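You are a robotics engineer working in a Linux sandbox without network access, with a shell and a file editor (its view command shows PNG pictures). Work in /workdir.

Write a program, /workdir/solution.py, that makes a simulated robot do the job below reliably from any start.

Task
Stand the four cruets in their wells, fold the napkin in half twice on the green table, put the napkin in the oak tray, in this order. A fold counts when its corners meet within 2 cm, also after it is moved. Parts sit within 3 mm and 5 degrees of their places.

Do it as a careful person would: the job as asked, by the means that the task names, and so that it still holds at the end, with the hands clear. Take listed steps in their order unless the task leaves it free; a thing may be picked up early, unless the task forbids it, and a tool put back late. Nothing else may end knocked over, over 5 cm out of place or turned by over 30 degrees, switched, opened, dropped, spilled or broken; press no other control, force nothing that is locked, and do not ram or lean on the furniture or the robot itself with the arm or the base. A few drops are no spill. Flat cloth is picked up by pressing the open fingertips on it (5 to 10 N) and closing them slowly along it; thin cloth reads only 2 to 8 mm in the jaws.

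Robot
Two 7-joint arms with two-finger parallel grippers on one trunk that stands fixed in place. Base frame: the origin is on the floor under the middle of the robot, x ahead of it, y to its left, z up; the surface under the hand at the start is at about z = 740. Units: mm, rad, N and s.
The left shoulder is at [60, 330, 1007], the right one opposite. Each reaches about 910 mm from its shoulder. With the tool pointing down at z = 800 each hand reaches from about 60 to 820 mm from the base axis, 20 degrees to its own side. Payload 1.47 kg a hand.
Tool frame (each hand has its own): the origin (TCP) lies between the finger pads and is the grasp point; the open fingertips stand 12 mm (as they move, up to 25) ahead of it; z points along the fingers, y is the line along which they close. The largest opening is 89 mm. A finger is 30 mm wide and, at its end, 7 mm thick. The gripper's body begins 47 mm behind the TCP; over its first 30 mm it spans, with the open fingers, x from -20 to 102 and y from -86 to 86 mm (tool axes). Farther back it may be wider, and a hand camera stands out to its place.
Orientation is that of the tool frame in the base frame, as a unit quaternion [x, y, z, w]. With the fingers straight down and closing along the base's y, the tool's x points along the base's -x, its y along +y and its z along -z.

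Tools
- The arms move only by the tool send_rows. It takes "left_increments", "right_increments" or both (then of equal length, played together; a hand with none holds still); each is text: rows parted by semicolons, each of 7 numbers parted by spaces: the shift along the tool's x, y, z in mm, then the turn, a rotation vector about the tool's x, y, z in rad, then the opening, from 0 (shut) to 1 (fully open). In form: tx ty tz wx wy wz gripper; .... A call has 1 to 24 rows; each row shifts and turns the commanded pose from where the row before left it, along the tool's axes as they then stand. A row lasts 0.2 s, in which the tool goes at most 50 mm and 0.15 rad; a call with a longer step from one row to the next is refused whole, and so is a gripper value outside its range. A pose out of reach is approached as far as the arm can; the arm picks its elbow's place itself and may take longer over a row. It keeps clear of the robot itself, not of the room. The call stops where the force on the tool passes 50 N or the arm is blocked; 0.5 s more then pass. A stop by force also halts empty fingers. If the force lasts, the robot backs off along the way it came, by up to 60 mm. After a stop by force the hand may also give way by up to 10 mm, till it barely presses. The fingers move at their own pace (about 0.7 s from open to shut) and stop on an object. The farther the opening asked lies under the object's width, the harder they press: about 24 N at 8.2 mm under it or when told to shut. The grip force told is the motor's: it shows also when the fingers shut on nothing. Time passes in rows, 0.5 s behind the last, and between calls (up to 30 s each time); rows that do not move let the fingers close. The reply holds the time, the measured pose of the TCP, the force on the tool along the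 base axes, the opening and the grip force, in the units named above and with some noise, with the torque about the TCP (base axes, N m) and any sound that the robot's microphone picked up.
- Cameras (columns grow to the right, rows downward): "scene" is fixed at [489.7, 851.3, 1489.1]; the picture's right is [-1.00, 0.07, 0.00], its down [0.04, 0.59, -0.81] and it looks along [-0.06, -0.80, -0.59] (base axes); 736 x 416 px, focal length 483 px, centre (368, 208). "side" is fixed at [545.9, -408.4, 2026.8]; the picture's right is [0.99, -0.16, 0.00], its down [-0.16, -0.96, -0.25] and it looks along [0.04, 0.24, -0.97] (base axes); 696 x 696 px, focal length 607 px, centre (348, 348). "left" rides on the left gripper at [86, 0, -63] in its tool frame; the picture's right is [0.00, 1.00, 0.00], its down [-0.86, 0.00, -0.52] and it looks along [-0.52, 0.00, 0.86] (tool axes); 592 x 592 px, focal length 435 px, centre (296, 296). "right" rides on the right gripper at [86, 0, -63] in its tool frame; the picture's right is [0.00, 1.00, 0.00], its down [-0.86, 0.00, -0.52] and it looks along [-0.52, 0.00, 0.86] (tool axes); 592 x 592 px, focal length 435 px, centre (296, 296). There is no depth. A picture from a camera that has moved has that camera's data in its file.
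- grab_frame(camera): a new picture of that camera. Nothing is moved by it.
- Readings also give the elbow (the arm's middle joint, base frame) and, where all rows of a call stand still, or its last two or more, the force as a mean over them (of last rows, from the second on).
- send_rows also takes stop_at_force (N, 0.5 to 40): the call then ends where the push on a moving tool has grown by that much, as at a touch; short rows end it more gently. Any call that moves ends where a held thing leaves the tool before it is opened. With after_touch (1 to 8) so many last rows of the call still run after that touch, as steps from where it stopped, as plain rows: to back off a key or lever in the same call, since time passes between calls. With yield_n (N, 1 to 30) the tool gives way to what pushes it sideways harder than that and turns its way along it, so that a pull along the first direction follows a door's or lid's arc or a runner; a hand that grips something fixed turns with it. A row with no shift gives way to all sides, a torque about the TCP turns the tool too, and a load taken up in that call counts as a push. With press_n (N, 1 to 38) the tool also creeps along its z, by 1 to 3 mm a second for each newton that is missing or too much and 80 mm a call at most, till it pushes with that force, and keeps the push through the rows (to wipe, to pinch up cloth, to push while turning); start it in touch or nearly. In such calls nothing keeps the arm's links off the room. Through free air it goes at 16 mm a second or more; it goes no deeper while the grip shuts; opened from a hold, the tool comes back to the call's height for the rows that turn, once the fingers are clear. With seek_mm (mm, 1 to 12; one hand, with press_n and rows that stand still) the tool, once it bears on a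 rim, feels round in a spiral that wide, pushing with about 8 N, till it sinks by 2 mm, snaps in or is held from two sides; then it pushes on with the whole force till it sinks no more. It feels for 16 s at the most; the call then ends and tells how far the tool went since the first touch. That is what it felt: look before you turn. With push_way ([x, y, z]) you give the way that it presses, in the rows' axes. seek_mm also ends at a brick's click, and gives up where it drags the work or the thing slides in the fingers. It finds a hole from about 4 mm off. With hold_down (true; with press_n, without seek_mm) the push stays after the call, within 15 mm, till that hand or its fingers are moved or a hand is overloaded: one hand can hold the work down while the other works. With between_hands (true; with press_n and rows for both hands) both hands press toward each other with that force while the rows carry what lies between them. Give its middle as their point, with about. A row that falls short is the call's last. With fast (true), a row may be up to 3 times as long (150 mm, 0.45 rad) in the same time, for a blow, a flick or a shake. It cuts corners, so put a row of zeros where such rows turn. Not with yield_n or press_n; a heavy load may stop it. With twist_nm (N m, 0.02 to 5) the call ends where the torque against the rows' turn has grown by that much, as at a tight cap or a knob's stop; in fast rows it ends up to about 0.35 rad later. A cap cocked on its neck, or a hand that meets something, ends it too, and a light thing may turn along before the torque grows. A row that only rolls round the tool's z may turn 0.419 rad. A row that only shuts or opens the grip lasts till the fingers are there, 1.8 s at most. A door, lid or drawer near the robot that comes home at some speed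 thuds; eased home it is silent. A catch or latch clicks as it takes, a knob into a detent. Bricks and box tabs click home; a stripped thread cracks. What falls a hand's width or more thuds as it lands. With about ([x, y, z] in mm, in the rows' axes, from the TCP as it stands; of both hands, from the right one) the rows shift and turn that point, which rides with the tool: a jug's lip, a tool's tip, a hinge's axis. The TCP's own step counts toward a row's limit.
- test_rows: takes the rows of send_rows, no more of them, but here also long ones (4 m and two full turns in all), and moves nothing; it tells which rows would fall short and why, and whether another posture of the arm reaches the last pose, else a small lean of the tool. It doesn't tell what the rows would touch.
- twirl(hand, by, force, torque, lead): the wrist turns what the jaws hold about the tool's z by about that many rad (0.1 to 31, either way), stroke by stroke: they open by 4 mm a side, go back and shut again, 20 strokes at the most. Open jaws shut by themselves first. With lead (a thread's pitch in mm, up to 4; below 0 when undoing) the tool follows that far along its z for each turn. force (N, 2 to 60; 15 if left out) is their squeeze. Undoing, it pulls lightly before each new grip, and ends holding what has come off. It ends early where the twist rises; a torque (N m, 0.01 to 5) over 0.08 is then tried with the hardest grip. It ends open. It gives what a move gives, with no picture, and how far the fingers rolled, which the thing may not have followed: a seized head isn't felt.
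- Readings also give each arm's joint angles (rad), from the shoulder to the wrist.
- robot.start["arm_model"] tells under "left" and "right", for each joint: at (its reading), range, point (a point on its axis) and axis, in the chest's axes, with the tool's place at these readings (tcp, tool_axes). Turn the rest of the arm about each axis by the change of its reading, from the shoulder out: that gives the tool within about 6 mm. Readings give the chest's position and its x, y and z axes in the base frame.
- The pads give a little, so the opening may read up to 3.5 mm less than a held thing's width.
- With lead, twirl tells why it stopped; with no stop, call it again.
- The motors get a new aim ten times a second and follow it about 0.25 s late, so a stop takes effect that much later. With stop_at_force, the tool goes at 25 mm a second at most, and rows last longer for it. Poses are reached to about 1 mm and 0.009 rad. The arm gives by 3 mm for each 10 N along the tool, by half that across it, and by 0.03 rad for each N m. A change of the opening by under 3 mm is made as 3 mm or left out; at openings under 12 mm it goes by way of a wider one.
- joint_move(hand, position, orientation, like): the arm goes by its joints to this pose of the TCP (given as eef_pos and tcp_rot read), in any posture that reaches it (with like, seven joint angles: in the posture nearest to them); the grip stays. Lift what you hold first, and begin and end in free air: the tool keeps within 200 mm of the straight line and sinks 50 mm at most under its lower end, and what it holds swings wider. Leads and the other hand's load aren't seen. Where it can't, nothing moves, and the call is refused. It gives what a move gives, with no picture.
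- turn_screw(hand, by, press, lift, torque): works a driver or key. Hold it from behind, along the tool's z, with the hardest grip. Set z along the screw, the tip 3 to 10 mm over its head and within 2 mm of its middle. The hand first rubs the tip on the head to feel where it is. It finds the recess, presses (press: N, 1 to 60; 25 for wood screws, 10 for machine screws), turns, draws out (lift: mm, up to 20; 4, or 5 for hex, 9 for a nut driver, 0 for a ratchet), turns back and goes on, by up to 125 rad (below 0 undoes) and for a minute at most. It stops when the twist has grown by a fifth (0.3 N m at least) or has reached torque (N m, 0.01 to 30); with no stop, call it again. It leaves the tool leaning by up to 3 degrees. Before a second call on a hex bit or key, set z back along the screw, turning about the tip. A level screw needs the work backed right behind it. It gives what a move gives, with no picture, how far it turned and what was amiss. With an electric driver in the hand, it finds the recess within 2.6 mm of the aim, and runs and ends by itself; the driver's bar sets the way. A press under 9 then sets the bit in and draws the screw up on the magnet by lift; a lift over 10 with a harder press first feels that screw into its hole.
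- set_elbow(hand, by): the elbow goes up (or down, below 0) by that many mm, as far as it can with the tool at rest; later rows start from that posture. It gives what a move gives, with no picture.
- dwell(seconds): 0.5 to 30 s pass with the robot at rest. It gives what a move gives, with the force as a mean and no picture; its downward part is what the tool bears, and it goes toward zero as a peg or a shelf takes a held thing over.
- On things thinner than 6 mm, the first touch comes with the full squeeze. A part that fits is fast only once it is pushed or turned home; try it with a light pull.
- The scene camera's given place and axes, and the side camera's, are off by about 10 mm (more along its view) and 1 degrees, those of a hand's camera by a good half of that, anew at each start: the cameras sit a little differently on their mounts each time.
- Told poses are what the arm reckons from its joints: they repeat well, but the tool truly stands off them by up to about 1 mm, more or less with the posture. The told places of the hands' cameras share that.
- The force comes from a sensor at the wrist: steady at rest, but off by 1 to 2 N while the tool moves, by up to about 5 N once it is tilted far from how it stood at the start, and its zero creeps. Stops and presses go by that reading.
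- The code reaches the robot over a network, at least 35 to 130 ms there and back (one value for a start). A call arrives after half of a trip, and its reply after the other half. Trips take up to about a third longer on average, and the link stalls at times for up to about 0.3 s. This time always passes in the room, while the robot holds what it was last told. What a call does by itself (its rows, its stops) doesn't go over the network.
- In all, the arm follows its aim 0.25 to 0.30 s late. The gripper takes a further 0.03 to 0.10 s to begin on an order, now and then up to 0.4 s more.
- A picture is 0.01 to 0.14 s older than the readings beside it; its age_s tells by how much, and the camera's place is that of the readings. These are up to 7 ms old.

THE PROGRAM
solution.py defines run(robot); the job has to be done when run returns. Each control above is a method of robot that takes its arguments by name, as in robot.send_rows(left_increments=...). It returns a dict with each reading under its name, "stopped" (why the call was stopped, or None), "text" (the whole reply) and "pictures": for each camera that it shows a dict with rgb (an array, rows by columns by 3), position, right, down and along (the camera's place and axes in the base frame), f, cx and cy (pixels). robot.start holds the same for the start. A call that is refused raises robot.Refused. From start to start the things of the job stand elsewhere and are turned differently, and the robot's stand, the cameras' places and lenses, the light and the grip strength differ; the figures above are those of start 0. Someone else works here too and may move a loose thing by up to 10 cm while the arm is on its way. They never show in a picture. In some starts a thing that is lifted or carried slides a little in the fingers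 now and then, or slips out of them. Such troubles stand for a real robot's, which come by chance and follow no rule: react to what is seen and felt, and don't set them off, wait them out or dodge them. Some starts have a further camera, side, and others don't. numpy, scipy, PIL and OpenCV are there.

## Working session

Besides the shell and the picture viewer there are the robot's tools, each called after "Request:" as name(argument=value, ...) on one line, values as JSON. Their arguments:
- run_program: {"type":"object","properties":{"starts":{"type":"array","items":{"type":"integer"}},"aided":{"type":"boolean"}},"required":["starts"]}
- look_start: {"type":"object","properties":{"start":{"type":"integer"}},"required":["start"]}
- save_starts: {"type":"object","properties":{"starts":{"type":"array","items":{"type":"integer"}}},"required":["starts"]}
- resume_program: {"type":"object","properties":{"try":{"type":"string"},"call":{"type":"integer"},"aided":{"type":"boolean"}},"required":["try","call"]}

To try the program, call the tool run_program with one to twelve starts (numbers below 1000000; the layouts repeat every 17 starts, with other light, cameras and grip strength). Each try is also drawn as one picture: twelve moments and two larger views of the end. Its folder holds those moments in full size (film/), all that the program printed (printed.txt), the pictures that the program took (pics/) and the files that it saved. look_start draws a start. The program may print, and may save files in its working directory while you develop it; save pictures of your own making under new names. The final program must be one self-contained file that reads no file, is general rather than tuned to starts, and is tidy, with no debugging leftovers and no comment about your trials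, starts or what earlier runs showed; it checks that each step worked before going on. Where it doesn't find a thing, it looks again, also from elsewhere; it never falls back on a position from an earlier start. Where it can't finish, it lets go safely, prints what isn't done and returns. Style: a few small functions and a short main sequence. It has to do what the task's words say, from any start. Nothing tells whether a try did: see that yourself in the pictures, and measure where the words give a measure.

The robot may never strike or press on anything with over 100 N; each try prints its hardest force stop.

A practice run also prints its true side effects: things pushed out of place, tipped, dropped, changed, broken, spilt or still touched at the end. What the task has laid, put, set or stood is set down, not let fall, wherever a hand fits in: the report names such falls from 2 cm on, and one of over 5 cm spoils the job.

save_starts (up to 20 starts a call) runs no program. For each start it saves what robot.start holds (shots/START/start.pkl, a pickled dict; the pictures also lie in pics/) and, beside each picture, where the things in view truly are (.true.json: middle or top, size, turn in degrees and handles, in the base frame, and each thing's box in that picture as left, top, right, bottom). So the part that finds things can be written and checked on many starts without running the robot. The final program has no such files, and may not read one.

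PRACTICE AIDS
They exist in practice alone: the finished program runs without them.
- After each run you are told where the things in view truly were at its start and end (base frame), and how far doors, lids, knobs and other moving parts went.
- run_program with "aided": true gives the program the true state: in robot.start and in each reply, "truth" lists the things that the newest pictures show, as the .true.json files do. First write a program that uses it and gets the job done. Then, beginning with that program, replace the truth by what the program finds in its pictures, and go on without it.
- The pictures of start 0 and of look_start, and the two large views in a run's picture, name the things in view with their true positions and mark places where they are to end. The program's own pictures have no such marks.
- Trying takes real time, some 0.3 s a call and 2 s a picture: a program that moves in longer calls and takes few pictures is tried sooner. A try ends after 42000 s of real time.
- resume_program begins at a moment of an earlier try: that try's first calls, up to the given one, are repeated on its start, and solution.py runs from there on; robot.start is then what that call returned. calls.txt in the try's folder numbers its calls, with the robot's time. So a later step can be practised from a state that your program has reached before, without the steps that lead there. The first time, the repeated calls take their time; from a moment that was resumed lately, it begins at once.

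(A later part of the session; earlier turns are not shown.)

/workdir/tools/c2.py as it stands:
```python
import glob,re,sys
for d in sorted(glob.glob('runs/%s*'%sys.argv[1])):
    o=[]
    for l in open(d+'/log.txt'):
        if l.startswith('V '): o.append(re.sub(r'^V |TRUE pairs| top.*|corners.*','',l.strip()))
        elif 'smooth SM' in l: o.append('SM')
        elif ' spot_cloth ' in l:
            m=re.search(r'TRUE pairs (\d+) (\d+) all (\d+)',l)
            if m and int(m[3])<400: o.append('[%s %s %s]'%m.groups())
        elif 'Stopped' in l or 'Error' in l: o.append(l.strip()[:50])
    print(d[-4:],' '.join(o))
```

Request:
run_program(starts=[3516,3518,3521,3523,3527,3540,3525,3528,3530,3533,3535,3538], aided=true)

```text
start 3516: the program ran to its end; ended at 233 s after 140 calls; force stops 0; side effects: none; picture: runs/068_start3516/film.png
truly, at the start (base frame, mm): salt shaker middle [550.0, 281.0, 771.0], turned -129.0 degrees; pepper shaker middle [653.0, 342.0, 773.0], turned 91.0 degrees; vinegar cruet middle [408.0, 330.0, 785.0], turned 124.0 degrees; oil cruet middle [737.0, 279.0, 785.0], turned -90.0 degrees; napkin middle [521.0, 6.0, 741.0], its own corners [[701.0, -150.0, 741.0], [675.0, 186.0, 741.0], [341.0, 160.0, 741.0], [363.0, -170.0, 741.0]], 100% lying open; green table top [695.0, -33.0, 740.0], turned 90.0 degrees; oak tray top [474.0, -330.0, 748.0], turned 90.0 degrees; oak tray middle [510.0, -330.0, 752.0], turned -90.0 degrees
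truly, at the end (base frame, mm): salt shaker middle [550.0, 281.0, 771.0], turned -129.0 degrees; pepper shaker middle [653.0, 342.0, 773.0], turned 91.0 degrees; vinegar cruet middle [408.0, 330.0, 785.0], turned 124.0 degrees; oil cruet middle [737.0, 279.0, 785.0], turned -90.0 degrees; napkin middle [473.0, -330.0, 750.0], its own corners [[396.0, -247.0, 750.0], [394.0, -246.0, 751.0], [393.0, -247.0, 751.0], [396.0, -252.0, 749.0]], 25% lying open; green table top [695.0, -33.0, 740.0], turned 90.0 degrees; oak tray top [474.0, -330.0, 748.0], turned 90.0 degrees; oak tray middle [510.0, -330.0, 752.0], turned -90.0 degrees; tray leaflet middle [841.0, -302.0, 873.0], turned -93.0 degrees

start 3518: the program ran to its end; ended at 273 s after 162 calls; force stops 0; side effects: none; picture: runs/068_start3518/film.png
truly, at the start (base frame, mm): salt shaker middle [389.0, 217.0, 771.0], turned 177.0 degrees; pepper shaker middle [458.0, 300.0, 773.0], turned -67.0 degrees; vinegar cruet middle [601.0, 383.0, 785.0], turned -100.0 degrees; oil cruet middle [683.0, 265.0, 785.0], turned 56.0 degrees; napkin middle [578.0, 68.0, 742.0], its own corners [[768.0, -73.0, 741.0], [723.0, 249.0, 741.0], [390.0, 204.0, 740.0], [432.0, -116.0, 741.0]], 98% lying open; green table top [745.0, -33.0, 740.0], turned 90.0 degrees; oak tray top [524.0, -330.0, 748.0], turned 90.0 degrees; oak tray middle [560.0, -330.0, 752.0], turned -90.0 degrees
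truly, at the end (base frame, mm): salt shaker middle [389.0, 217.0, 771.0], turned 177.0 degrees; pepper shaker middle [458.0, 300.0, 773.0], turned -67.0 degrees; vinegar cruet middle [601.0, 383.0, 785.0], turned -100.0 degrees; oil cruet middle [683.0, 265.0, 785.0], turned 56.0 degrees; napkin middle [523.0, -332.0, 750.0], its own corners [[445.0, -251.0, 749.0], [444.0, -249.0, 750.0], [443.0, -250.0, 751.0], [445.0, -254.0, 749.0]], 25% lying open; green table top [745.0, -33.0, 740.0], turned 90.0 degrees; oak tray top [524.0, -330.0, 748.0], turned 90.0 degrees; oak tray middle [560.0, -330.0, 752.0], turned -90.0 degrees; tray leaflet middle [978.0, -222.0, 873.0], turned -94.0 degrees

start 3521: the program ran to its end; ended at 535 s after 302 calls; force stops 0; side effects: none; picture: runs/068_start3521/film.png
truly, at the start (base frame, mm): salt shaker middle [296.0, 328.0, 771.0], turned -48.0 degrees; pepper shaker middle [296.0, 390.0, 773.0], turned -177.0 degrees; vinegar cruet middle [480.0, 376.0, 785.0], turned 64.0 degrees; oil cruet middle [706.0, 302.0, 785.0], turned 84.0 degrees; napkin middle [445.0, 82.0, 741.0], its own corners [[636.0, -60.0, 741.0], [586.0, 273.0, 741.0], [254.0, 222.0, 741.0], [300.0, -105.0, 741.0]], 100% lying open; green table top [595.0, 17.0, 740.0], turned 90.0 degrees; oak tray top [374.0, -280.0, 748.0], turned 90.0 degrees; oak tray middle [410.0, -280.0, 752.0], turned -90.0 degrees
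truly, at the end (base frame, mm): salt shaker middle [296.0, 328.0, 771.0], turned -48.0 degrees; pepper shaker middle [296.0, 390.0, 773.0], turned -177.0 degrees; vinegar cruet middle [480.0, 376.0, 785.0], turned 64.0 degrees; oil cruet middle [706.0, 302.0, 785.0], turned 84.0 degrees; napkin middle [512.0, 39.0, 742.0], its own corners [[454.0, -126.0, 741.0], [456.0, 214.0, 741.0], [400.0, 190.0, 741.0], [424.0, -123.0, 741.0]], 54% lying open; green table top [595.0, 17.0, 740.0], turned 90.0 degrees; oak tray top [374.0, -280.0, 748.0], turned 90.0 degrees

start 3523: the program ran to its end; ended at 235 s after 143 calls; force stops 0; side effects: none; picture: runs/068_start3523/film.png
truly, at the start (base frame, mm): salt shaker middle [575.0, 254.0, 771.0], turned 114.0 degrees; pepper shaker middle [456.0, 369.0, 773.0], turned 58.0 degrees; vinegar cruet middle [427.0, 229.0, 785.0], turned -125.0 degrees; oil cruet middle [605.0, 356.0, 785.0], turned -62.0 degrees; napkin middle [563.0, 6.0, 741.0], its own corners [[766.0, -120.0, 741.0], [689.0, 205.0, 741.0], [362.0, 130.0, 741.0], [435.0, -193.0, 741.0]], 100% lying open; green table top [745.0, -33.0, 740.0], turned 90.0 degrees; oak tray top [524.0, -330.0, 748.0], turned 90.0 degrees; oak tray middle [560.0, -330.0, 752.0], turned -90.0 degrees
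truly, at the end (base frame, mm): salt shaker middle [575.0, 254.0, 771.0], turned 114.0 degrees; pepper shaker middle [456.0, 369.0, 773.0], turned 58.0 degrees; vinegar cruet middle [427.0, 229.0, 785.0], turned -125.0 degrees; oil cruet middle [605.0, 356.0, 785.0], turned -62.0 degrees; napkin middle [521.0, -328.0, 751.0], its own corners [[443.0, -245.0, 750.0], [443.0, -247.0, 751.0], [441.0, -245.0, 752.0], [445.0, -246.0, 749.0]], 26% lying open; green table top [745.0, -33.0, 740.0], turned 90.0 degrees; oak tray top [524.0, -330.0, 748.0], turned 90.0 degrees; oak tray middle [560.0, -330.0, 752.0], turned -90.0 degrees; tray leaflet middle [968.0, -187.0, 873.0], turned -73.0 degrees

start 3527: the program ran to its end; ended at 234 s after 145 calls; force stops 0; side effects: none; picture: runs/068_start3527/film.png
truly, at the start (base frame, mm): salt shaker middle [315.0, 330.0, 771.0], turned -113.0 degrees; pepper shaker middle [484.0, 406.0, 773.0], turned 5.0 degrees; vinegar cruet middle [437.0, 273.0, 785.0], turned 61.0 degrees; oil cruet middle [549.0, 380.0, 785.0], turned -164.0 degrees; napkin middle [428.0, 4.0, 741.0], its own corners [[613.0, -146.0, 741.0], [577.0, 188.0, 741.0], [243.0, 152.0, 741.0], [275.0, -177.0, 741.0]], 100% lying open; green table top [595.0, -33.0, 740.0], turned 90.0 degrees; oak tray middle [410.0, -330.0, 752.0], turned -90.0 degrees; tray leaflet middle [802.0, -276.0, 873.0], turned -79.0 degrees
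truly, at the end (base frame, mm): salt shaker middle [315.0, 330.0, 771.0], turned -113.0 degrees; pepper shaker middle [484.0, 406.0, 773.0], turned 5.0 degrees; vinegar cruet middle [437.0, 273.0, 785.0], turned 61.0 degrees; oil cruet middle [549.0, 380.0, 785.0], turned -164.0 degrees; napkin middle [372.0, -331.0, 750.0], its own corners [[293.0, -249.0, 749.0], [292.0, -248.0, 750.0], [290.0, -249.0, 750.0], [291.0, -255.0, 749.0]], 25% lying open; green table top [595.0, -33.0, 740.0], turned 90.0 degrees; oak tray top [374.0, -330.0, 748.0], turned 90.0 degrees; oak tray middle [410.0, -330.0, 752.0], turned -90.0 degrees; tray leaflet middle [802.0, -276.0, 873.0], turned -79.0 degrees

start 3540: the program ran to its end; ended at 271 s after 148 calls; force stops 0; side effects: none; picture: runs/068_start3540/film.png
truly, at the start (base frame, mm): salt shaker middle [575.0, 254.0, 771.0], turned 114.0 degrees; pepper shaker middle [456.0, 369.0, 773.0], turned 58.0 degrees; vinegar cruet middle [427.0, 229.0, 785.0], turned -125.0 degrees; oil cruet middle [605.0, 356.0, 785.0], turned -62.0 degrees; napkin middle [563.0, 6.0, 741.0], its own corners [[766.0, -120.0, 741.0], [689.0, 205.0, 741.0], [362.0, 130.0, 741.0], [435.0, -193.0, 741.0]], 100% lying open; green table top [745.0, -33.0, 740.0], turned 90.0 degrees; oak tray top [524.0, -330.0, 748.0], turned 90.0 degrees; oak tray middle [560.0, -330.0, 752.0], turned -90.0 degrees
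truly, at the end (base frame, mm): salt shaker middle [575.0, 254.0, 771.0], turned 114.0 degrees; pepper shaker middle [456.0, 369.0, 773.0], turned 58.0 degrees; vinegar cruet middle [427.0, 229.0, 785.0], turned -125.0 degrees; oil cruet middle [605.0, 356.0, 785.0], turned -62.0 degrees; napkin middle [525.0, -327.0, 750.0], its own corners [[446.0, -245.0, 750.0], [447.0, -246.0, 751.0], [445.0, -244.0, 752.0], [447.0, -248.0, 749.0]], 26% lying open; green table top [745.0, -33.0, 740.0], turned 90.0 degrees; oak tray top [524.0, -330.0, 748.0], turned 90.0 degrees; oak tray middle [560.0, -330.0, 752.0], turned -90.0 degrees; tray leaflet middle [968.0, -187.0, 873.0], turned -73.0 degrees

start 3525: the program ran to its end; ended at 253 s after 148 calls; force stops 0; side effects: none; picture: runs/068_start3525/film.png
truly, at the start (base frame, mm): salt shaker middle [663.0, 227.0, 771.0], turned 57.0 degrees; pepper shaker middle [487.0, 255.0, 773.0], turned 172.0 degrees; vinegar cruet middle [361.0, 366.0, 785.0], turned -7.0 degrees; oil cruet middle [251.0, 401.0, 785.0], turned -129.0 degrees; napkin middle [408.0, 55.0, 741.0], its own corners [[592.0, -96.0, 741.0], [558.0, 238.0, 741.0], [224.0, 204.0, 741.0], [254.0, -125.0, 741.0]], 100% lying open; green table top [595.0, -33.0, 740.0], turned 90.0 degrees; oak tray top [374.0, -330.0, 748.0], turned 90.0 degrees; oak tray middle [410.0, -330.0, 752.0], turned -90.0 degrees; tray leaflet middle [780.0, -297.0, 873.0], turned -95.0 degrees
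truly, at the end (base frame, mm): salt shaker middle [663.0, 227.0, 771.0], turned 57.0 degrees; pepper shaker middle [487.0, 255.0, 773.0], turned 172.0 degrees; vinegar cruet middle [361.0, 366.0, 785.0], turned -7.0 degrees; oil cruet middle [251.0, 401.0, 785.0], turned -129.0 degrees; napkin middle [375.0, -328.0, 750.0], its own corners [[297.0, -245.0, 750.0], [295.0, -245.0, 750.0], [293.0, -247.0, 751.0], [298.0, -249.0, 749.0]], 27% lying open; green table top [595.0, -33.0, 740.0], turned 90.0 degrees; oak tray top [374.0, -330.0, 748.0], turned 90.0 degrees; oak tray middle [410.0, -330.0, 752.0], turned -90.0 degrees; tray leaflet middle [780.0, -297.0, 873.0], turned -95.0 degrees

start 3528: the program ran to its end; ended at 249 s after 140 calls; force stops 0; side effects: none; picture: runs/068_start3528/film.png
truly, at the start (base frame, mm): salt shaker middle [593.0, 268.0, 771.0], turned 111.0 degrees; pepper shaker middle [343.0, 316.0, 773.0], turned -168.0 degrees; vinegar cruet middle [490.0, 387.0, 785.0], turned 0.0 degrees; oil cruet middle [766.0, 340.0, 785.0], turned -51.0 degrees; napkin middle [447.0, 63.0, 741.0], its own corners [[642.0, -75.0, 741.0], [583.0, 256.0, 741.0], [254.0, 198.0, 741.0], [307.0, -129.0, 741.0]], 100% lying open; green table top [645.0, -33.0, 740.0], turned 90.0 degrees; oak tray top [424.0, -330.0, 748.0], turned 90.0 degrees; oak tray middle [460.0, -330.0, 752.0], turned -90.0 degrees
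truly, at the end (base frame, mm): salt shaker middle [593.0, 268.0, 771.0], turned 111.0 degrees; pepper shaker middle [343.0, 316.0, 773.0], turned -168.0 degrees; vinegar cruet middle [490.0, 387.0, 785.0], turned 0.0 degrees; oil cruet middle [766.0, 340.0, 785.0], turned -51.0 degrees; napkin middle [421.0, -329.0, 750.0], its own corners [[345.0, -245.0, 750.0], [344.0, -245.0, 751.0], [342.0, -246.0, 751.0], [345.0, -248.0, 749.0]], 26% lying open; green table top [645.0, -33.0, 740.0], turned 90.0 degrees; oak tray top [424.0, -330.0, 748.0], turned 90.0 degrees; oak tray middle [460.0, -330.0, 752.0], turned -90.0 degrees; tray leaflet middle [850.0, -193.0, 873.0], turned -98.0 degrees

start 3530: the program ran to its end; ended at 236 s after 139 calls; force stops 0; side effects: none; picture: runs/068_start3530/film.png
truly, at the start (base frame, mm): salt shaker middle [424.0, 228.0, 771.0], turned 151.0 degrees; pepper shaker middle [724.0, 218.0, 773.0], turned 13.0 degrees; vinegar cruet middle [520.0, 232.0, 785.0], turned 95.0 degrees; oil cruet middle [713.0, 292.0, 785.0], turned -131.0 degrees; napkin middle [518.0, 11.0, 741.0], its own corners [[707.0, -134.0, 741.0], [661.0, 200.0, 741.0], [329.0, 154.0, 741.0], [371.0, -174.0, 741.0]], 100% lying open; green table top [695.0, -33.0, 740.0], turned 90.0 degrees; oak tray top [474.0, -330.0, 748.0], turned 90.0 degrees; oak tray middle [510.0, -330.0, 752.0], turned -90.0 degrees
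truly, at the end (base frame, mm): salt shaker middle [424.0, 228.0, 771.0], turned 151.0 degrees; pepper shaker middle [724.0, 218.0, 773.0], turned 13.0 degrees; vinegar cruet middle [520.0, 232.0, 785.0], turned 95.0 degrees; oil cruet middle [713.0, 292.0, 785.0], turned -131.0 degrees; napkin middle [473.0, -339.0, 750.0], its own corners [[391.0, -262.0, 750.0], [388.0, -262.0, 751.0], [387.0, -264.0, 751.0], [392.0, -264.0, 749.0]], 26% lying open; green table top [695.0, -33.0, 740.0], turned 90.0 degrees; oak tray top [474.0, -330.0, 748.0], turned 90.0 degrees; oak tray middle [510.0, -330.0, 752.0], turned -90.0 degrees; tray leaflet middle [928.0, -227.0, 873.0], turned -94.0 degrees

start 3533: the program ran to its end; ended at 241 s after 144 calls; force stops 0; side effects: none; picture: runs/068_start3533/film.png
truly, at the start (base frame, mm): salt shaker middle [550.0, 281.0, 771.0], turned -129.0 degrees; pepper shaker middle [653.0, 342.0, 773.0], turned 91.0 degrees; vinegar cruet middle [408.0, 330.0, 785.0], turned 124.0 degrees; oil cruet middle [737.0, 279.0, 785.0], turned -90.0 degrees; napkin middle [521.0, 6.0, 741.0], its own corners [[701.0, -150.0, 741.0], [675.0, 186.0, 741.0], [341.0, 160.0, 741.0], [363.0, -170.0, 741.0]], 100% lying open; green table top [695.0, -33.0, 740.0], turned 90.0 degrees; oak tray top [474.0, -330.0, 748.0], turned 90.0 degrees; oak tray middle [510.0, -330.0, 752.0], turned -90.0 degrees; tray leaflet middle [841.0, -302.0, 873.0], turned -93.0 degrees
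truly, at the end (base frame, mm): salt shaker middle [550.0, 281.0, 771.0], turned -129.0 degrees; pepper shaker middle [653.0, 342.0, 773.0], turned 91.0 degrees; vinegar cruet middle [408.0, 330.0, 785.0], turned 124.0 degrees; oil cruet middle [737.0, 279.0, 785.0], turned -90.0 degrees; napkin middle [473.0, -329.0, 750.0], its own corners [[398.0, -243.0, 749.0], [399.0, -243.0, 750.0], [397.0, -243.0, 751.0], [398.0, -247.0, 749.0]], 26% lying open; green table top [695.0, -33.0, 740.0], turned 90.0 degrees; oak tray top [474.0, -330.0, 748.0], turned 90.0 degrees; oak tray middle [510.0, -330.0, 752.0], turned -90.0 degrees; tray leaflet middle [841.0, -302.0, 873.0], turned -93.0 degrees

start 3535: the program ran to its end; ended at 263 s after 154 calls; force stops 0; side effects: none; picture: runs/068_start3535/film.png
truly, at the start (base frame, mm): salt shaker middle [389.0, 217.0, 771.0], turned 177.0 degrees; pepper shaker middle [458.0, 300.0, 773.0], turned -67.0 degrees; vinegar cruet middle [601.0, 382.0, 785.0], turned -100.0 degrees; oil cruet middle [683.0, 264.0, 785.0], turned 56.0 degrees; napkin middle [578.0, 68.0, 742.0], its own corners [[768.0, -73.0, 741.0], [723.0, 249.0, 741.0], [390.0, 204.0, 740.0], [432.0, -116.0, 741.0]], 98% lying open; green table top [745.0, -33.0, 740.0], turned 90.0 degrees; oak tray top [524.0, -330.0, 748.0], turned 90.0 degrees; oak tray middle [560.0, -330.0, 752.0], turned -90.0 degrees
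truly, at the end (base frame, mm): salt shaker middle [389.0, 217.0, 771.0], turned 177.0 degrees; pepper shaker middle [458.0, 300.0, 773.0], turned -67.0 degrees; vinegar cruet middle [601.0, 382.0, 785.0], turned -100.0 degrees; oil cruet middle [683.0, 265.0, 785.0], turned 56.0 degrees; napkin middle [521.0, -340.0, 750.0], its own corners [[437.0, -265.0, 750.0], [436.0, -265.0, 751.0], [435.0, -266.0, 751.0], [439.0, -267.0, 749.0]], 26% lying open; green table top [745.0, -33.0, 740.0], turned 90.0 degrees; oak tray top [524.0, -330.0, 748.0], turned 90.0 degrees; oak tray middle [560.0, -330.0, 752.0], turned -90.0 degrees; tray leaflet middle [978.0, -222.0, 873.0], turned -94.0 degrees

start 3538: the program ran to its end; ended at 249 s after 142 calls; force stops 0; side effects: none; picture: runs/068_start3538/film.png
truly, at the start (base frame, mm): salt shaker middle [296.0, 328.0, 771.0], turned -48.0 degrees; pepper shaker middle [296.0, 390.0, 773.0], turned -177.0 degrees; vinegar cruet middle [480.0, 376.0, 785.0], turned 64.0 degrees; oil cruet middle [706.0, 302.0, 785.0], turned 84.0 degrees; napkin middle [445.0, 82.0, 741.0], its own corners [[636.0, -60.0, 741.0], [586.0, 273.0, 741.0], [254.0, 222.0, 741.0], [300.0, -105.0, 741.0]], 100% lying open; green table top [595.0, 17.0, 740.0], turned 90.0 degrees; oak tray top [374.0, -280.0, 748.0], turned 90.0 degrees; oak tray middle [410.0, -280.0, 752.0], turned -90.0 degrees
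truly, at the end (base frame, mm): salt shaker middle [296.0, 328.0, 771.0], turned -48.0 degrees; pepper shaker middle [296.0, 390.0, 773.0], turned -177.0 degrees; vinegar cruet middle [480.0, 376.0, 785.0], turned 64.0 degrees; oil cruet middle [706.0, 302.0, 785.0], turned 84.0 degrees; napkin middle [371.0, -279.0, 750.0], its own corners [[292.0, -197.0, 749.0], [290.0, -197.0, 751.0], [288.0, -199.0, 751.0], [292.0, -204.0, 749.0]], 26% lying open; green table top [595.0, 17.0, 740.0], turned 90.0 degrees; oak tray top [374.0, -280.0, 748.0], turned 90.0 degrees; oak tray middle [410.0, -280.0, 752.0], turned -90.0 degrees; tray leaflet middle [816.0, -183.0, 873.0], turned -99.0 degrees
```

```bash
cd /workdir; ls; python3 tools/c2.py 068 2>&1 | cut -c1-220 | head -120
```

```text
__pycache__
dev
pics
runs
shots
solution.py
solution_v1.py
solution_v2.py
solution_v3.py
solution_v4.py
src
src_bak_018
src_bak_019
src_bak_025
src_bak_029
src_bak_034
src_bak_038
src_bak_039
src_bak_042
src_bak_047
src_bak_063
start0
tools
v
3516 [3 2 339] l 3.0@21 r 3.7@20 [1 2 337] l 3.0@20 r 4.1@21 [11 2 13] r 3.7@21 [12 1 15]  r 3.7@20 [5 1 7] done  5 1 all 7
3518 SM [4 6 341] l 2.9@22 r 2.1@20 [4 6 338] l 3.2@21 r 4.0@22 [16 2 16] r 3.6@21 [15 2 17]  r 3.6@21 [3 2 5] done  3 2 all 5
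3521 [23 72 361] l 3.2@21 r 2.1@18 [25 78 364] SM [18 75 356] l 2.8@20 r 2.1@18 [14 76 343] l 2.8@20 r 2.1@21 [31 67 340] l 3.2@20 r 2.1@21 [28 61 339] l 3.2@15 r 2.1@18 [30 59 339] SM [28 60 339] l 3.2@18 r 2.1@20 [29 6
3523 [2 3 337] l 3.2@21 r 3.2@22 [1 2 336] l 2.7@21 r 4.1@21 [15 2 15] r 4.1@15 [14 2 15]  r 3.5@22 [2 3 5] done  2 3 all 5
3525 [3 2 338] l 2.9@28 r 2.1@25 [4 8 338] l 3.1@20 r 3.6@27 [8 6 9] r 3.1@28 [8 4 9]  r 3.1@27 [4 3 6] done  4 3 all 6
3527 [2 2 338] l 2.9@20 r 3.2@20 [2 2 336] l 2.9@21 r 4.0@20 [9 2 11] r 3.6@21 [9 1 11]  r 3.6@20 [6 2 7] done  6 2 all 7
3528 [2 2 338] l 2.7@27 r 3.7@27 [4 1 337] l 3.1@21 r 3.7@27 [10 1 11] r 3.1@27 [10 1 11]  r 3.1@28 [3 2 4] done  3 2 all 4
3530 [3 1 338] l 2.8@27 r 3.6@27 [3 2 337] l 3.1@21 r 3.9@27 [7 4 10] r 3.1@27 [6 2 10]  r 3.1@28 [2 2 5] done  2 2 all 5
3533 [2 2 339] l 2.6@17 r 3.6@21 [1 2 337] l 2.6@27 r 4.3@17 [11 3 13] r 4.0@7 [12 2 15]  r 3.3@27 [4 2 5] done  4 2 all 5
3535 SM [4 8 342] l 2.7@17 r 1.9@24 [5 4 335] l 2.7@27 r 4.1@17 [9 3 12] r 4.3@6 [10 2 12]  r 3.5@28 [3 1 5] done  3 1 all 5
3538 [3 2 338] l 3.5@18 r 3.5@27 [1 1 338] l 3.3@16 r 4.0@22 [8 1 10] r 3.3@27 [9 2 11]  r 3.3@28 [7 3 8] done  7 3 all 8
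3540 [3 3 339] l 3.2@21 r 3.8@20 [2 3 337] l 3.2@21 r 3.8@20 [8 2 10] r 3.5@21 [8 3 11]  r 3.5@21 [3 3 5] done  3 3 all 5
```

```bash
cd /workdir; cat src/g_cloth_steps.py
```

```text
# ---------------------------------------------------------------- the napkin

WHOLE, STRIP, PACK = (NAPKIN, NAPKIN), (NAPKIN / 2, NAPKIN), (NAPKIN / 2, NAPKIN / 2)
FOLDING_PLACE = np.array([570.0, 10.0])     # of the first crease: there both hands reach all of the strip


def find_napkin(bot, scene, size):
    """Look at the napkin from the robot's side, until it lies in the middle of the view."""
    guess = on_tray(scene.tray, 20, 360, TABLE) if scene.napkin is None else scene.napkin.mean(axis=0)
    guesses = [guess, guess + [0, 170, 0], guess - [0, 170, 0], guess + [120, 0, 0]]
    for _ in range(6):
        middle = guesses.pop(0)
        view = bot.look_from(RIGHT, at(middle - [130, 0, 0], 1120), 0)
        corners, share = spot_cloth(view, size, TABLE + 2)
        if corners is not None and norm((corners.mean(axis=0) - middle)[:2]) < 50:
            scene.napkin, scene.straight = corners, share
            return
        if corners is not None:
            guesses.insert(0, corners.mean(axis=0))
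        if not guesses:
            break
    raise Failed("the napkin is not to be seen")


def squeeze(bot, hands):
    """Fingers that bear on the table may stop short of their full force: let them take hold anew."""
    for _ in range(4):
        anew = {hand: [(bot.pos(hand), bot.rot(hand), gap) for gap in (bot.gap(hand) + 5, 0, 0)]
                for hand in hands if bot.now[hand + "_grasp_force"] < 15}
        if anew:
            bot.play(anew)


def thickness(bot, hand):
    """Of the cloth between the fingers, as it would read under their full force."""
    return bot.gap(hand) - (28 - bot.now[hand + "_grasp_force"]) / 50


def bear_on(bot, spots, opening, force):
    """Come down until the fingertips press on the cloth, at {hand: (point, rotation, ...)}."""
    for above in (40, 3):
        bot.line({hand: (point - rot.apply([0, 0, tip(opening)]) + UP * above, rot, opening)
                  for hand, (point, rot, *_) in spots.items()}, step=25)
    bot.grip(spots, [opening] * 3, press_n=force)


def slide(bot, spots, opening, rows, force):
    """Open or close the fingers in so many steps, while their tips bear on the cloth."""
    def shift(hand, gap):
        (_, rot, drift), before = spots[hand], bot.asked[hand]
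        return drift * (before - gap) + rot.apply([0, 0, tip(before) - tip(gap)])
    bot.play({hand: [(bot.pos(hand) + shift(hand, gap) + [0.1 * (-1) ** row, 0, 0], bot.rot(hand), gap)
                     for row, gap in enumerate([*np.linspace(bot.asked[hand], opening, rows + 1)[1:], opening])]
              for hand in spots}, press_n=force)


def pinch(bot, spots, opening, force, rows, least):
    """Press the open fingertips on the cloth and close them along it; tells whether they hold enough of it.

    That is judged after a small lift, since friction on the table can hold the fingers apart. If they do not,
    they spread it out again. spots is {hand: (point, rotation, its drift for each mm that the fingers close)},
    least is {hand: thickness}."""
    bear_on(bot, spots, opening, force)
    slide(bot, spots, 0, rows, force)
    squeeze(bot, spots)
    bot.play({hand: [(bot.pos(hand) + UP * 18, bot.rot(hand), 0)] * 5 for hand in spots})
    if all(least[hand] <= thickness(bot, hand) < 6 for hand in spots):
        return True
    bot.line({hand: (bot.pos(hand) - UP * 17, None, None) for hand in spots}, step=6)
    bot.grip(spots, [0, 0], press_n=8)
    slide(bot, spots, 70, 3, 8)
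    release(bot, spots, UP * 40, 70)
    return False


def release(bot, hands, away, opening=24):
    """Open the fingers, draw them off the cloth and lift them."""
    for _ in range(2):
        if not bot.line({hand: (bot.pos(hand) + UP * 3, None, opening) for hand in hands}):
            break
    bot.line({hand: (bot.pos(hand) + away, None, opening) for hand in hands}, step=30)
    upright = {hand: down(heading_of(bot.rot(hand).apply([-1, 0, 0]))) for hand in hands}
    bot.line({hand: (at(bot.pos(hand), ALOFT), upright[hand], OPEN) for hand in hands})


def lay(bot, ends, rots, heading, lean):
    """Lift the cloth by its middle line so that it hangs doubled, draw it down on the table and let go."""
    paths = {hand: [] for hand in ends}
    for t in np.linspace(0, 1, 13):
        ahead, height = (np.interp(t, [0, 0.4, 0.92, 1], way) for way in ([-235, -135, -14, 0], [162, 140, 15, 10]))
        trailing = Rot.from_rotvec(unit(heading + 90) * np.radians(lean * max(0, t - 0.3) / 0.7))
        for hand, end in ends.items():
            rot = trailing * rots[hand]
            paths[hand].append((end + unit(heading) * ahead + UP * height - rot.apply([0, 0, 25]), rot, 0))
    bot.line({hand: (bot.pos(hand) + UP * 158, None, None) for hand in ends}, step=30)
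    bot.line({hand: (path[0][0] + UP * 14, path[0][1], None) for hand, path in paths.items()}, step=30)
    bot.play(paths)
    release(bot, ends, UP * 60 + unit(heading) * 35)


def is_neat(scene, size):
    """Where the corners do not meet, the outline is crooked or not the size of the folded napkin."""
    sides = excess(scene.napkin, size)
    return scene.straight > 0.75 and abs(sides).max() < 20 and abs(sides.mean(axis=0)).max() < 12


def span(bot, right, left, inside):
    """Bring the hands over the two ends of a line across the napkin; gives their spots on it."""
    spots = {hand: (at(end - unit(heading_of(outward)) * inside, TABLE + 1), down(heading_of(outward)), 0)
             for hand, end, outward in ((RIGHT, right, right - left), (LEFT, left, left - right))}
    for hand, (point, rot, _) in spots.items():
        bot.swing(hand, at(point, ALOFT), rot)
    return spots


def smooth(bot, scene, size):
    """Bear on both ends of the shorter diagonal and stroke outward, by as much as it is too short."""
    right, left = min(scene.napkin[[0, 2]], scene.napkin[[3, 1]], key=lambda ends: norm(ends[1] - ends[0]))
    stroke = unit(heading_of(left - right)) * np.clip(norm(size) + 4 - norm(left - right), 8, 50) / 2
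    bear_on(bot, span(bot, right, left, 55), 24, 5)
    bot.line({hand: (bot.pos(hand) + stroke * SIDE[hand], None, None) for hand in SIDE}, step=3, press_n=5)
    release(bot, SIDE, UP * 40)


def flatten(bot, scene, size):
    """Look at the napkin, and smooth it for as long as ridges make it too short or too narrow."""
    find_napkin(bot, scene, size)
    for _ in range(5):
        if excess(scene.napkin, size).mean(axis=0).min() > (-13 if size == WHOLE else -9):
            return
        if scene.straight < 0.4:
            raise Failed("the napkin is too rumpled to be smoothed")
        smooth(bot, scene, size)
        find_napkin(bot, scene, size)


def lay_strip(bot, scene):
    """Take the napkin at both ends of its middle line and lay it down as a strip."""
    far_right, far_left, near_left, near_right = scene.napkin
    spots = span(bot, (far_right + near_right) / 2, (far_left + near_left) / 2, 24)
    if not pinch(bot, spots, 46, 6, 10, {LEFT: 1.0, RIGHT: 1.0}):
        return False
    crease = at(np.maximum(FOLDING_PLACE, scene.tray[:2] + [30, 330]), TABLE)
    ends = {hand: crease + [0, 145 * SIDE[hand], 0] for hand in SIDE}
    lay(bot, ends, {LEFT: down(90), RIGHT: down(-90)}, 0, 25)
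    scene.napkin = np.array([crease - [65, 0, 0]] * 4)
    return True


def fold_once(bot, scene):
    for _ in range(4):
        flatten(bot, scene, WHOLE)
        if lay_strip(bot, scene):
            flatten(bot, scene, STRIP)
            if is_neat(scene, STRIP):
                return
            raise Failed("the corners of the first fold do not meet")
    raise Failed("the fingers get no hold of the napkin")


def lay_pack(bot, scene):
    """Take the strip across its middle and lay it down doubled.

    The fingertips lean and bear with their outer corners, so that they gather the lower layer too."""
    far_right, far_left, near_left, near_right = scene.napkin
    yaw = heading_of(far_left + near_left - far_right - near_right) - 90
    middle, half = scene.napkin.mean(axis=0), np.mean(lengths(scene.napkin)[1::2]) / 2
    far = middle + unit(yaw) * (half - 18) + unit(yaw + 90) * 1.4 + UP * 1.8
    near = middle - unit(yaw) * (half - 22) - unit(yaw + 90) * 1.5 + UP * 2.5
    spots = {LEFT: (far, down(yaw + 180, 10, yaw + 180), 0), RIGHT: (near, down(yaw, 14, yaw), 0)}
    bot.swing(LEFT, far + [30, 200, 190], down(yaw + 180), -180)
    bot.swing(RIGHT, near + UP * 130, down(yaw), -35)
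    bot.go(LEFT, far + UP * 130)
    held = pinch(bot, spots, 48, 10, 1, {LEFT: 2.2, RIGHT: 2.75})
    if held:
        crease = np.array([FOLDING_PLACE[0] - 65, middle[1] - 40, TABLE])
        ends = {hand: crease + [(norm(far - near) / 2 + 1) * SIDE[hand], 0, 0] for hand in SIDE}
        lay(bot, ends, {LEFT: down(180, 10, 180), RIGHT: down(0, 14, 0)}, -90, 15)
        scene.napkin = np.array([crease + [0, 70, 0]] * 4)
    bot.go(LEFT, bot.pos(LEFT) + [0, 350, 30])
    return held


def take_pack(bot, scene):
    """The right hand takes the folded napkin by its last crease, and lifts that a little."""
    for _ in range(4):
        far_right, _, _, near_right = scene.napkin
        inward = unit(heading_of(far_right - near_right) + 90)
        point, rot = at((far_right + near_right) / 2 + inward * 5, TABLE + 4), down(heading_of(inward) + 90)
        bot.swing(RIGHT, at(point, ALOFT), rot, 120)
        if pinch(bot, {RIGHT: (point, rot, inward / 2)}, 50, 12, 10, {RIGHT: 2.55}):
            bot.go(RIGHT, at(bot.pos(RIGHT) - inward * 10, TABLE + 50), step=20)
            return
        find_napkin(bot, scene, PACK)
    raise Failed("the fingers get no hold of the folded napkin")


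def draw_pack(bot, way, onward):
    """Draw the folded napkin along by its crease, through these places, and let go of it."""
    for point in way:
        bot.go(RIGHT, point, down(onward - 90), step=20)
    bot.go(RIGHT, bot.pos(RIGHT) + unit(onward) * 10, None, 30, step=5)
    bot.go(RIGHT, bot.pos(RIGHT) + unit(onward) * 15 + UP * 40, step=10)


def straighten(bot, scene):
    """A short pull along the table takes the slack out of the lowest layer, whose corner is hidden."""
    take_pack(bot, scene)
    draw_pack(bot, [at(bot.pos(RIGHT) - [0, pull, 0], TABLE + z) for pull, z in ((15, 70), (55, 42))], -90)
    bot.go(RIGHT, at(bot.pos(RIGHT), ALOFT), None, OPEN)
    scene.napkin = scene.napkin - [0, 55, 0]


def fold_again(bot, scene):
    for _ in range(8):
        if lay_pack(bot, scene):
            find_napkin(bot, scene, PACK)
            straighten(bot, scene)
            find_napkin(bot, scene, PACK)
            if is_neat(scene, PACK):
                return
            raise Failed("the corners of the second fold do not meet")
        flatten(bot, scene, STRIP)
    raise Failed("the fingers do not get hold of both layers of the napkin")


def put_in_tray(bot, scene):
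    """Draw the folded napkin over the rim and into the compartment."""
    find_tray(bot, scene)
    take_pack(bot, scene)
    draw_pack(bot, [on_tray(scene.tray, COMPARTMENT_AHEAD + 2, left, TABLE + z)
                    for left, z in ((190, 90), (60, 90), (-65, 50))], scene.tray[2] - 90)
    bot.go(RIGHT, on_tray(scene.tray, 20, 100, ALOFT), None, OPEN, step=30)
    view = bot.look_from(RIGHT, on_tray(scene.tray, 70, 100, 1080), -90, PARK[RIGHT][2])
    corners, _ = spot_cloth(view, PACK, FLOOR + 4)
    if corners is None or norm(corners.mean(axis=0) - on_tray(scene.tray, COMPARTMENT_AHEAD, 0, FLOOR)) > 35:
        raise Failed("the napkin does not lie in the compartment")


# ---------------------------------------------------------------- the job

STEPS = ((stand_cruets, "stand the cruets in their wells"), (fold_once, "fold the napkin in half"),
         (fold_again, "fold it in half again"), (put_in_tray, "put it in the tray"))


def let_go(bot):
    """Set down what the hands may hold, and lift them clear."""
    for hand in SIDE:
        if bot.asked[hand] == 0 and bot.gap(hand) > 1:
            bot.go(hand, at(bot.pos(hand), TABLE + 35), stop_at_force=5)
        bot.grip([hand], [min(OPEN, bot.gap(hand) + 20)])
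        bot.go(hand, at(bot.pos(hand), max(ALOFT, bot.pos(hand)[2])))


def run(robot):
    bot, scene = Bot(robot), Scene()
    for index, (step, _) in enumerate(STEPS):
        try:
            step(bot, scene)
        except (Failed, robot.Refused) as trouble:
            let_go(bot)
            print(f"Stopped: {trouble}. Not done: {'; '.join(name for _, name in STEPS[index:])}.")
            return
    print("The cruets stand in their wells and the folded napkin lies in the tray.")
```

```bash
cd /workdir; cat tools/c2.py; cat dev/e38.py; cat dev/v.py; ls runs/068_start3521 runs/068_start3521/pics | head -60; cut -c1-200 runs/068_start3521/log.txt | head -70
```

```text
import glob,re,sys
for d in sorted(glob.glob('runs/%s*'%sys.argv[1])):
    o=[]
    for l in open(d+'/log.txt'):
        if l.startswith('V '): o.append(re.sub(r'^V |TRUE pairs| top.*|corners.*','',l.strip()))
        elif 'smooth SM' in l: o.append('SM')
        elif ' spot_cloth ' in l:
            m=re.search(r'TRUE pairs (\d+) (\d+) all (\d+)',l)
            if m and int(m[3])<400: o.append('[%s %s %s]'%m.groups())
        elif 'Stopped' in l or 'Error' in l: o.append(l.strip()[:50])
    print(d[-4:],' '.join(o))

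from PIL import Image
_sl=slide; _th=thickness
def thickness(b,h):
    r=_th(b,h)
    if 'lay_strip' not in _stack: print('V',h[0],'%.1f@%d'%(b.gap(h),b.now[h+'_grasp_force']))
    return r
def _run(robot):
    bot,scene=Bot(robot),Scene(); measure_tray(bot,scene)
    try:
        fold_once(bot,scene); fold_again(bot,scene)
        c=np.array(K['napkin']['own_corners']); print('V corners',np.round(c[:,:2]-c[:,:2].mean(0)).astype(int).tolist())
        put_in_tray(bot,scene); print('V done',_nap())
    except Failed as e: print('Stopped',e)
_p=pinch; _first=[1]
def pinch(bot,spots,opening,force,rows,least):
    if rows==1 and _first:
        _first.pop(); return _p(bot,spots,44,8,10,{LEFT:0,RIGHT:99})
    return _p(bot,spots,opening,force,rows,least)
runs/068_start3521:
all.txt
calls.txt
film
film.png
log.txt
meta.json
pics
printed.txt
solution.py

runs/068_start3521/pics:
000_left.json
000_left.png
000_right.json
000_right.png
000_scene.json
000_scene.png
000_side.json
000_side.png
012_right.json
012_right.png
015_right.json
015_right.png
018_right.json
018_right.png
020_right.json
020_right.png
022_right.json
022_right.png
025_right.json
025_right.png
027_right.json
027_right.png
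035_right.json
035_right.png
063_right.json
063_right.png
098_right.json
098_right.png
119_right.json
119_right.png
152_right.json
152_right.png
183_right.json
183_right.png
212_right.json
212_right.png
241_right.json
241_right.png
258_right.json
258_right.png
289_right.json
289_right.png
318_right.json
318_right.png
345_right.json
345_right.png
10 t13 find_tray [ 417.8 -276.4    0.4] [7.8 3.6 0.4]
23 t30 measure_tray [ 410.6 -279.8   -0.2] [ 0.6  0.2 -0.2] [-2.3  0.6 -1.7 11.7 15.2  0.2]
29 t39 spot_cloth [[636, -61], [590, 262], [256, 222], [299, -107]] [326. 336. 332. 340.] 0.90 TRUE pairs 339 336 all 475 top 752 [[636, -60], [586, 273], [254, 222], [300, -105]]
39 t70 squeeze ('r', 2.1, 20.4) ('l', 2.1, 20.5)
50 t89 spot_cloth [[590, -120], [595, 221], [422, 218], [417, -118]] [341. 173. 336. 173.] 0.78 TRUE pairs 23 72 all 361 top 770 [[424, -96], [489, 236], [419, 220], [418, -118]]
50 t89 is_neat True
63 t118 squeeze ('l', 3.2, 20.4) ('r', 2.1, 18.7)
V l 3.2@21
V r 2.1@18
78 t140 spot_cloth [[574, -118], [566, 214], [412, 208], [421, -123]] [332. 155. 331. 153.] 0.65 TRUE pairs 25 78 all 364 top 757 [[426, -98], [483, 236], [410, 209], [422, -123]]
90 t161 smooth SM
96 t169 spot_cloth [[598, -127], [609, 215], [429, 210], [427, -120]] [342. 181. 331. 171.] 0.68 TRUE pairs 18 75 all 356 top 757 [[431, -103], [480, 232], [408, 211], [426, -120]]
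109 t202 squeeze ('l', 2.8, 20.8) ('r', 2.1, 18.6)
V l 2.8@20
V r 2.1@18
124 t224 spot_cloth [[598, -120], [604, 203], [425, 238], [424, -111]] [323. 182. 349. 174.] 0.62 TRUE pairs 14 76 all 343 top 758 [[438, -108], [479, 228], [407, 203], [424, -111]]
137 t252 squeeze ('l', 2.8, 20.7) ('r', 2.1, 21.1)
V l 2.8@20
V r 2.1@21
152 t274 spot_cloth [[600, -127], [598, 198], [436, 212], [417, -128]] [325. 163. 341. 183.] 0.63 TRUE pairs 31 67 all 340 top 760 [[446, -128], [458, 212], [399, 180], [418, -115]]
163 t296 squeeze ('l', 3.2, 20.8) ('r', 2.1, 20.5)
V l 3.2@20
V r 2.1@21
178 t317 spot_cloth [[604, -127], [601, 200], [418, 219], [426, -124]] [327. 184. 343. 178.] 0.66 TRUE pairs 28 61 all 339 top 757 [[448, -124], [466, 215], [408, 196], [422, -114]]
190 t342 squeeze ('l', 3.7, 15.3) ('r', 2.1, 18.1)
V l 3.2@15
V r 2.1@18
205 t364 spot_cloth [[603, -129], [604, 206], [411, 193], [427, -125]] [335. 193. 318. 176.] 0.68 TRUE pairs 30 59 all 339 top 758 [[448, -125], [466, 214], [410, 194], [420, -114]]
216 t381 smooth SM
221 t388 spot_cloth [[604, -135], [606, 202], [413, 220], [427, -121]] [337. 193. 341. 178.] 0.68 TRUE pairs 28 60 all 339 top 756 [[449, -123], [465, 216], [408, 197], [421, -119]]
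234 t419 squeeze ('l', 3.2, 18.5) ('r', 2.1, 20.4)
V l 3.2@18
V r 2.1@20
249 t440 spot_cloth [[612, -122], [595, 206], [402, 222], [432, -120]] [329. 194. 343. 180.] 0.68 TRUE pairs 29 69 all 339 top 758 [[457, -121], [461, 218], [398, 189], [428, -116]]
261 t466 squeeze ('l', 3.2, 15.5) ('r', 7.6, 18.3)
V l 3.2@15
V r 2.1@7
276 t487 spot_cloth [[610, -123], [593, 206], [399, 219], [430, -123]] [329. 195. 343. 180.] 0.72 TRUE pairs 31 64 all 339 top 757 [[456, -123], [459, 216], [400, 192], [425, -119]]
288 t513 squeeze ('l', 3.2, 15.6) ('r', 2.1, 21.1)
V l 3.2@15
V r 2.1@20
302 t534 spot_cloth [[608, -126], [593, 205], [400, 217], [427, -125]] [331. 192. 343. 181.] 0.71 TRUE pairs 30 61 all 340 top 756 [[454, -126], [456, 214], [400, 190], [424, -123]]
Stopped the fingers do not get hold of both layers of the napkin
END real 974 t 534.4 TRUE pairs 30 61 all 340 top 756 [[454, -126], [456, 214], [400, 190], [424, -123]]
```

```bash
cd /workdir; cat src/e_cloth.py; cat tools/build.sh; ls tools dev
```

```text
def cloth_outline(corners, z):
    """Points along the sides of a four-cornered piece of cloth, and their normals."""
    corners = np.c_[np.reshape(corners, (4, 2)), np.full(4, z)]
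    sides = np.roll(corners, -1, axis=0) - corners
    points = corners[:, None] + sides[:, None] * np.linspace(0.04, 0.96, 30)[:, None]
    return points.reshape(-1, 3), np.repeat(np.cross(sides, UP) / norm(sides, axis=1, keepdims=True), 30, axis=0)


def lengths(corners):
    """Of the far, left, near and right side."""
    return norm(np.roll(corners, -1, axis=0) - corners, axis=1)


def excess(corners, size):
    """By how much each side is longer than that of flat cloth of this size; opposite sides share a column."""
    return lengths(corners).reshape(2, 2) - size[::-1] + 2


def fit_cloth(view, size, z):
    """Corners (far right, far left, near left, near right) of blue cloth of about this size, or None;
    and the share of the straight lines between them that its edges follow."""
    def blue(colours):
        return 1.3 * colours[..., 2] - colours[..., 1]
    usual = np.median(blue(view.image))
    score, (*middle, yaw) = spot_rectangle(view, lambda colours: np.clip(blue(colours) - usual, -0.05, 0.45),
                                           size, z, np.arange(-45, 45, 3))
    if score < 0.13:
        return None, 0.0
    guess = [middle + (unit(yaw) * size[0] * ahead + unit(yaw + 90) * size[1] * left)[:2] / 2
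             for ahead, left in ((1, -1), (1, 1), (-1, 1), (-1, -1))]
    corners, share = fit([view], lambda _, values: cloth_outline(values, z), np.ravel(guess), 12.0, (14, 8, 4, 3))
    return np.c_[corners.reshape(4, 2), np.full(4, z)], share


def spot_cloth(view, size, z):
    """The best outline of cloth that lies flat, or else is shortened by a ridge along or across it."""
    best = -np.inf, None, 0.0
    for ridge in ((0, 0), (25, 0), (0, 25)):
        corners, share = fit_cloth(view, np.subtract(size, ridge), z)
        merit = -np.inf if corners is None else share - excess(corners, size).max() / 200 - sum(ridge) / 800
        if merit > best[0]:
            best = merit, corners, share
    return best[1:]
#!/bin/bash
cd /workdir; cat src/*.py > solution.py; for f in "$@"; do cat dev/$f.py >> solution.py; done; python3 -m py_compile solution.py && wc -l solution.py
dev:
base.py
c1.py
clear.py
e1.py
e10.py
e11.py
e12.py
e13.py
e14.py
e15.py
e16.py
e17.py
e18.py
e19.py
e2.py
e20.py
e21.py
e22.py
e23.py
e24.py
e25.py
e26.py
e27.py
e28.py
e29.py
e3.py
e30.py
e31.py
e32.py
e33.py
e34.py
e35.py
e36.py
e37.py
e38.py
e39.py
e4.py
e5.py
e6.py
e7.py
e8.py
e9.py
kin.py
lib.py
log.py
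old_spread.txt
t_bad.py
t_cal.py
t_col.py
t_det.py
t_det2.py
t_el.py
t_end.py
t_fall.py
t_fall2.py
t_gap.py
t_hand.py
t_hold.py
t_in.py
t_in2.py
t_left.py
t_miss.py
t_nap.py
t_nap0.py
t_ov.py
t_ov2.py
t_ov3.py
t_post.py
t_prof.py
t_prof2.py
t_prof3.py
t_relay.py
t_rim.py
t_rim2.py
t_sink.py
t_sw.py
t_sw2.py
t_sw3.py
t_sw4.py
t_take.py
t_tuck.py
t_wood.py
v.py
wellfit.py

tools:
build.sh
c2.py
ce.py
cl.sh
crop.py
cs.py
ex.sh
held.py
lay.py
mont.py
mount.py
nth.sh
pics.py
pin.py
pm.py
pv.py
pv2.py
res.sh
seq.py
spots.py
summ.py
```

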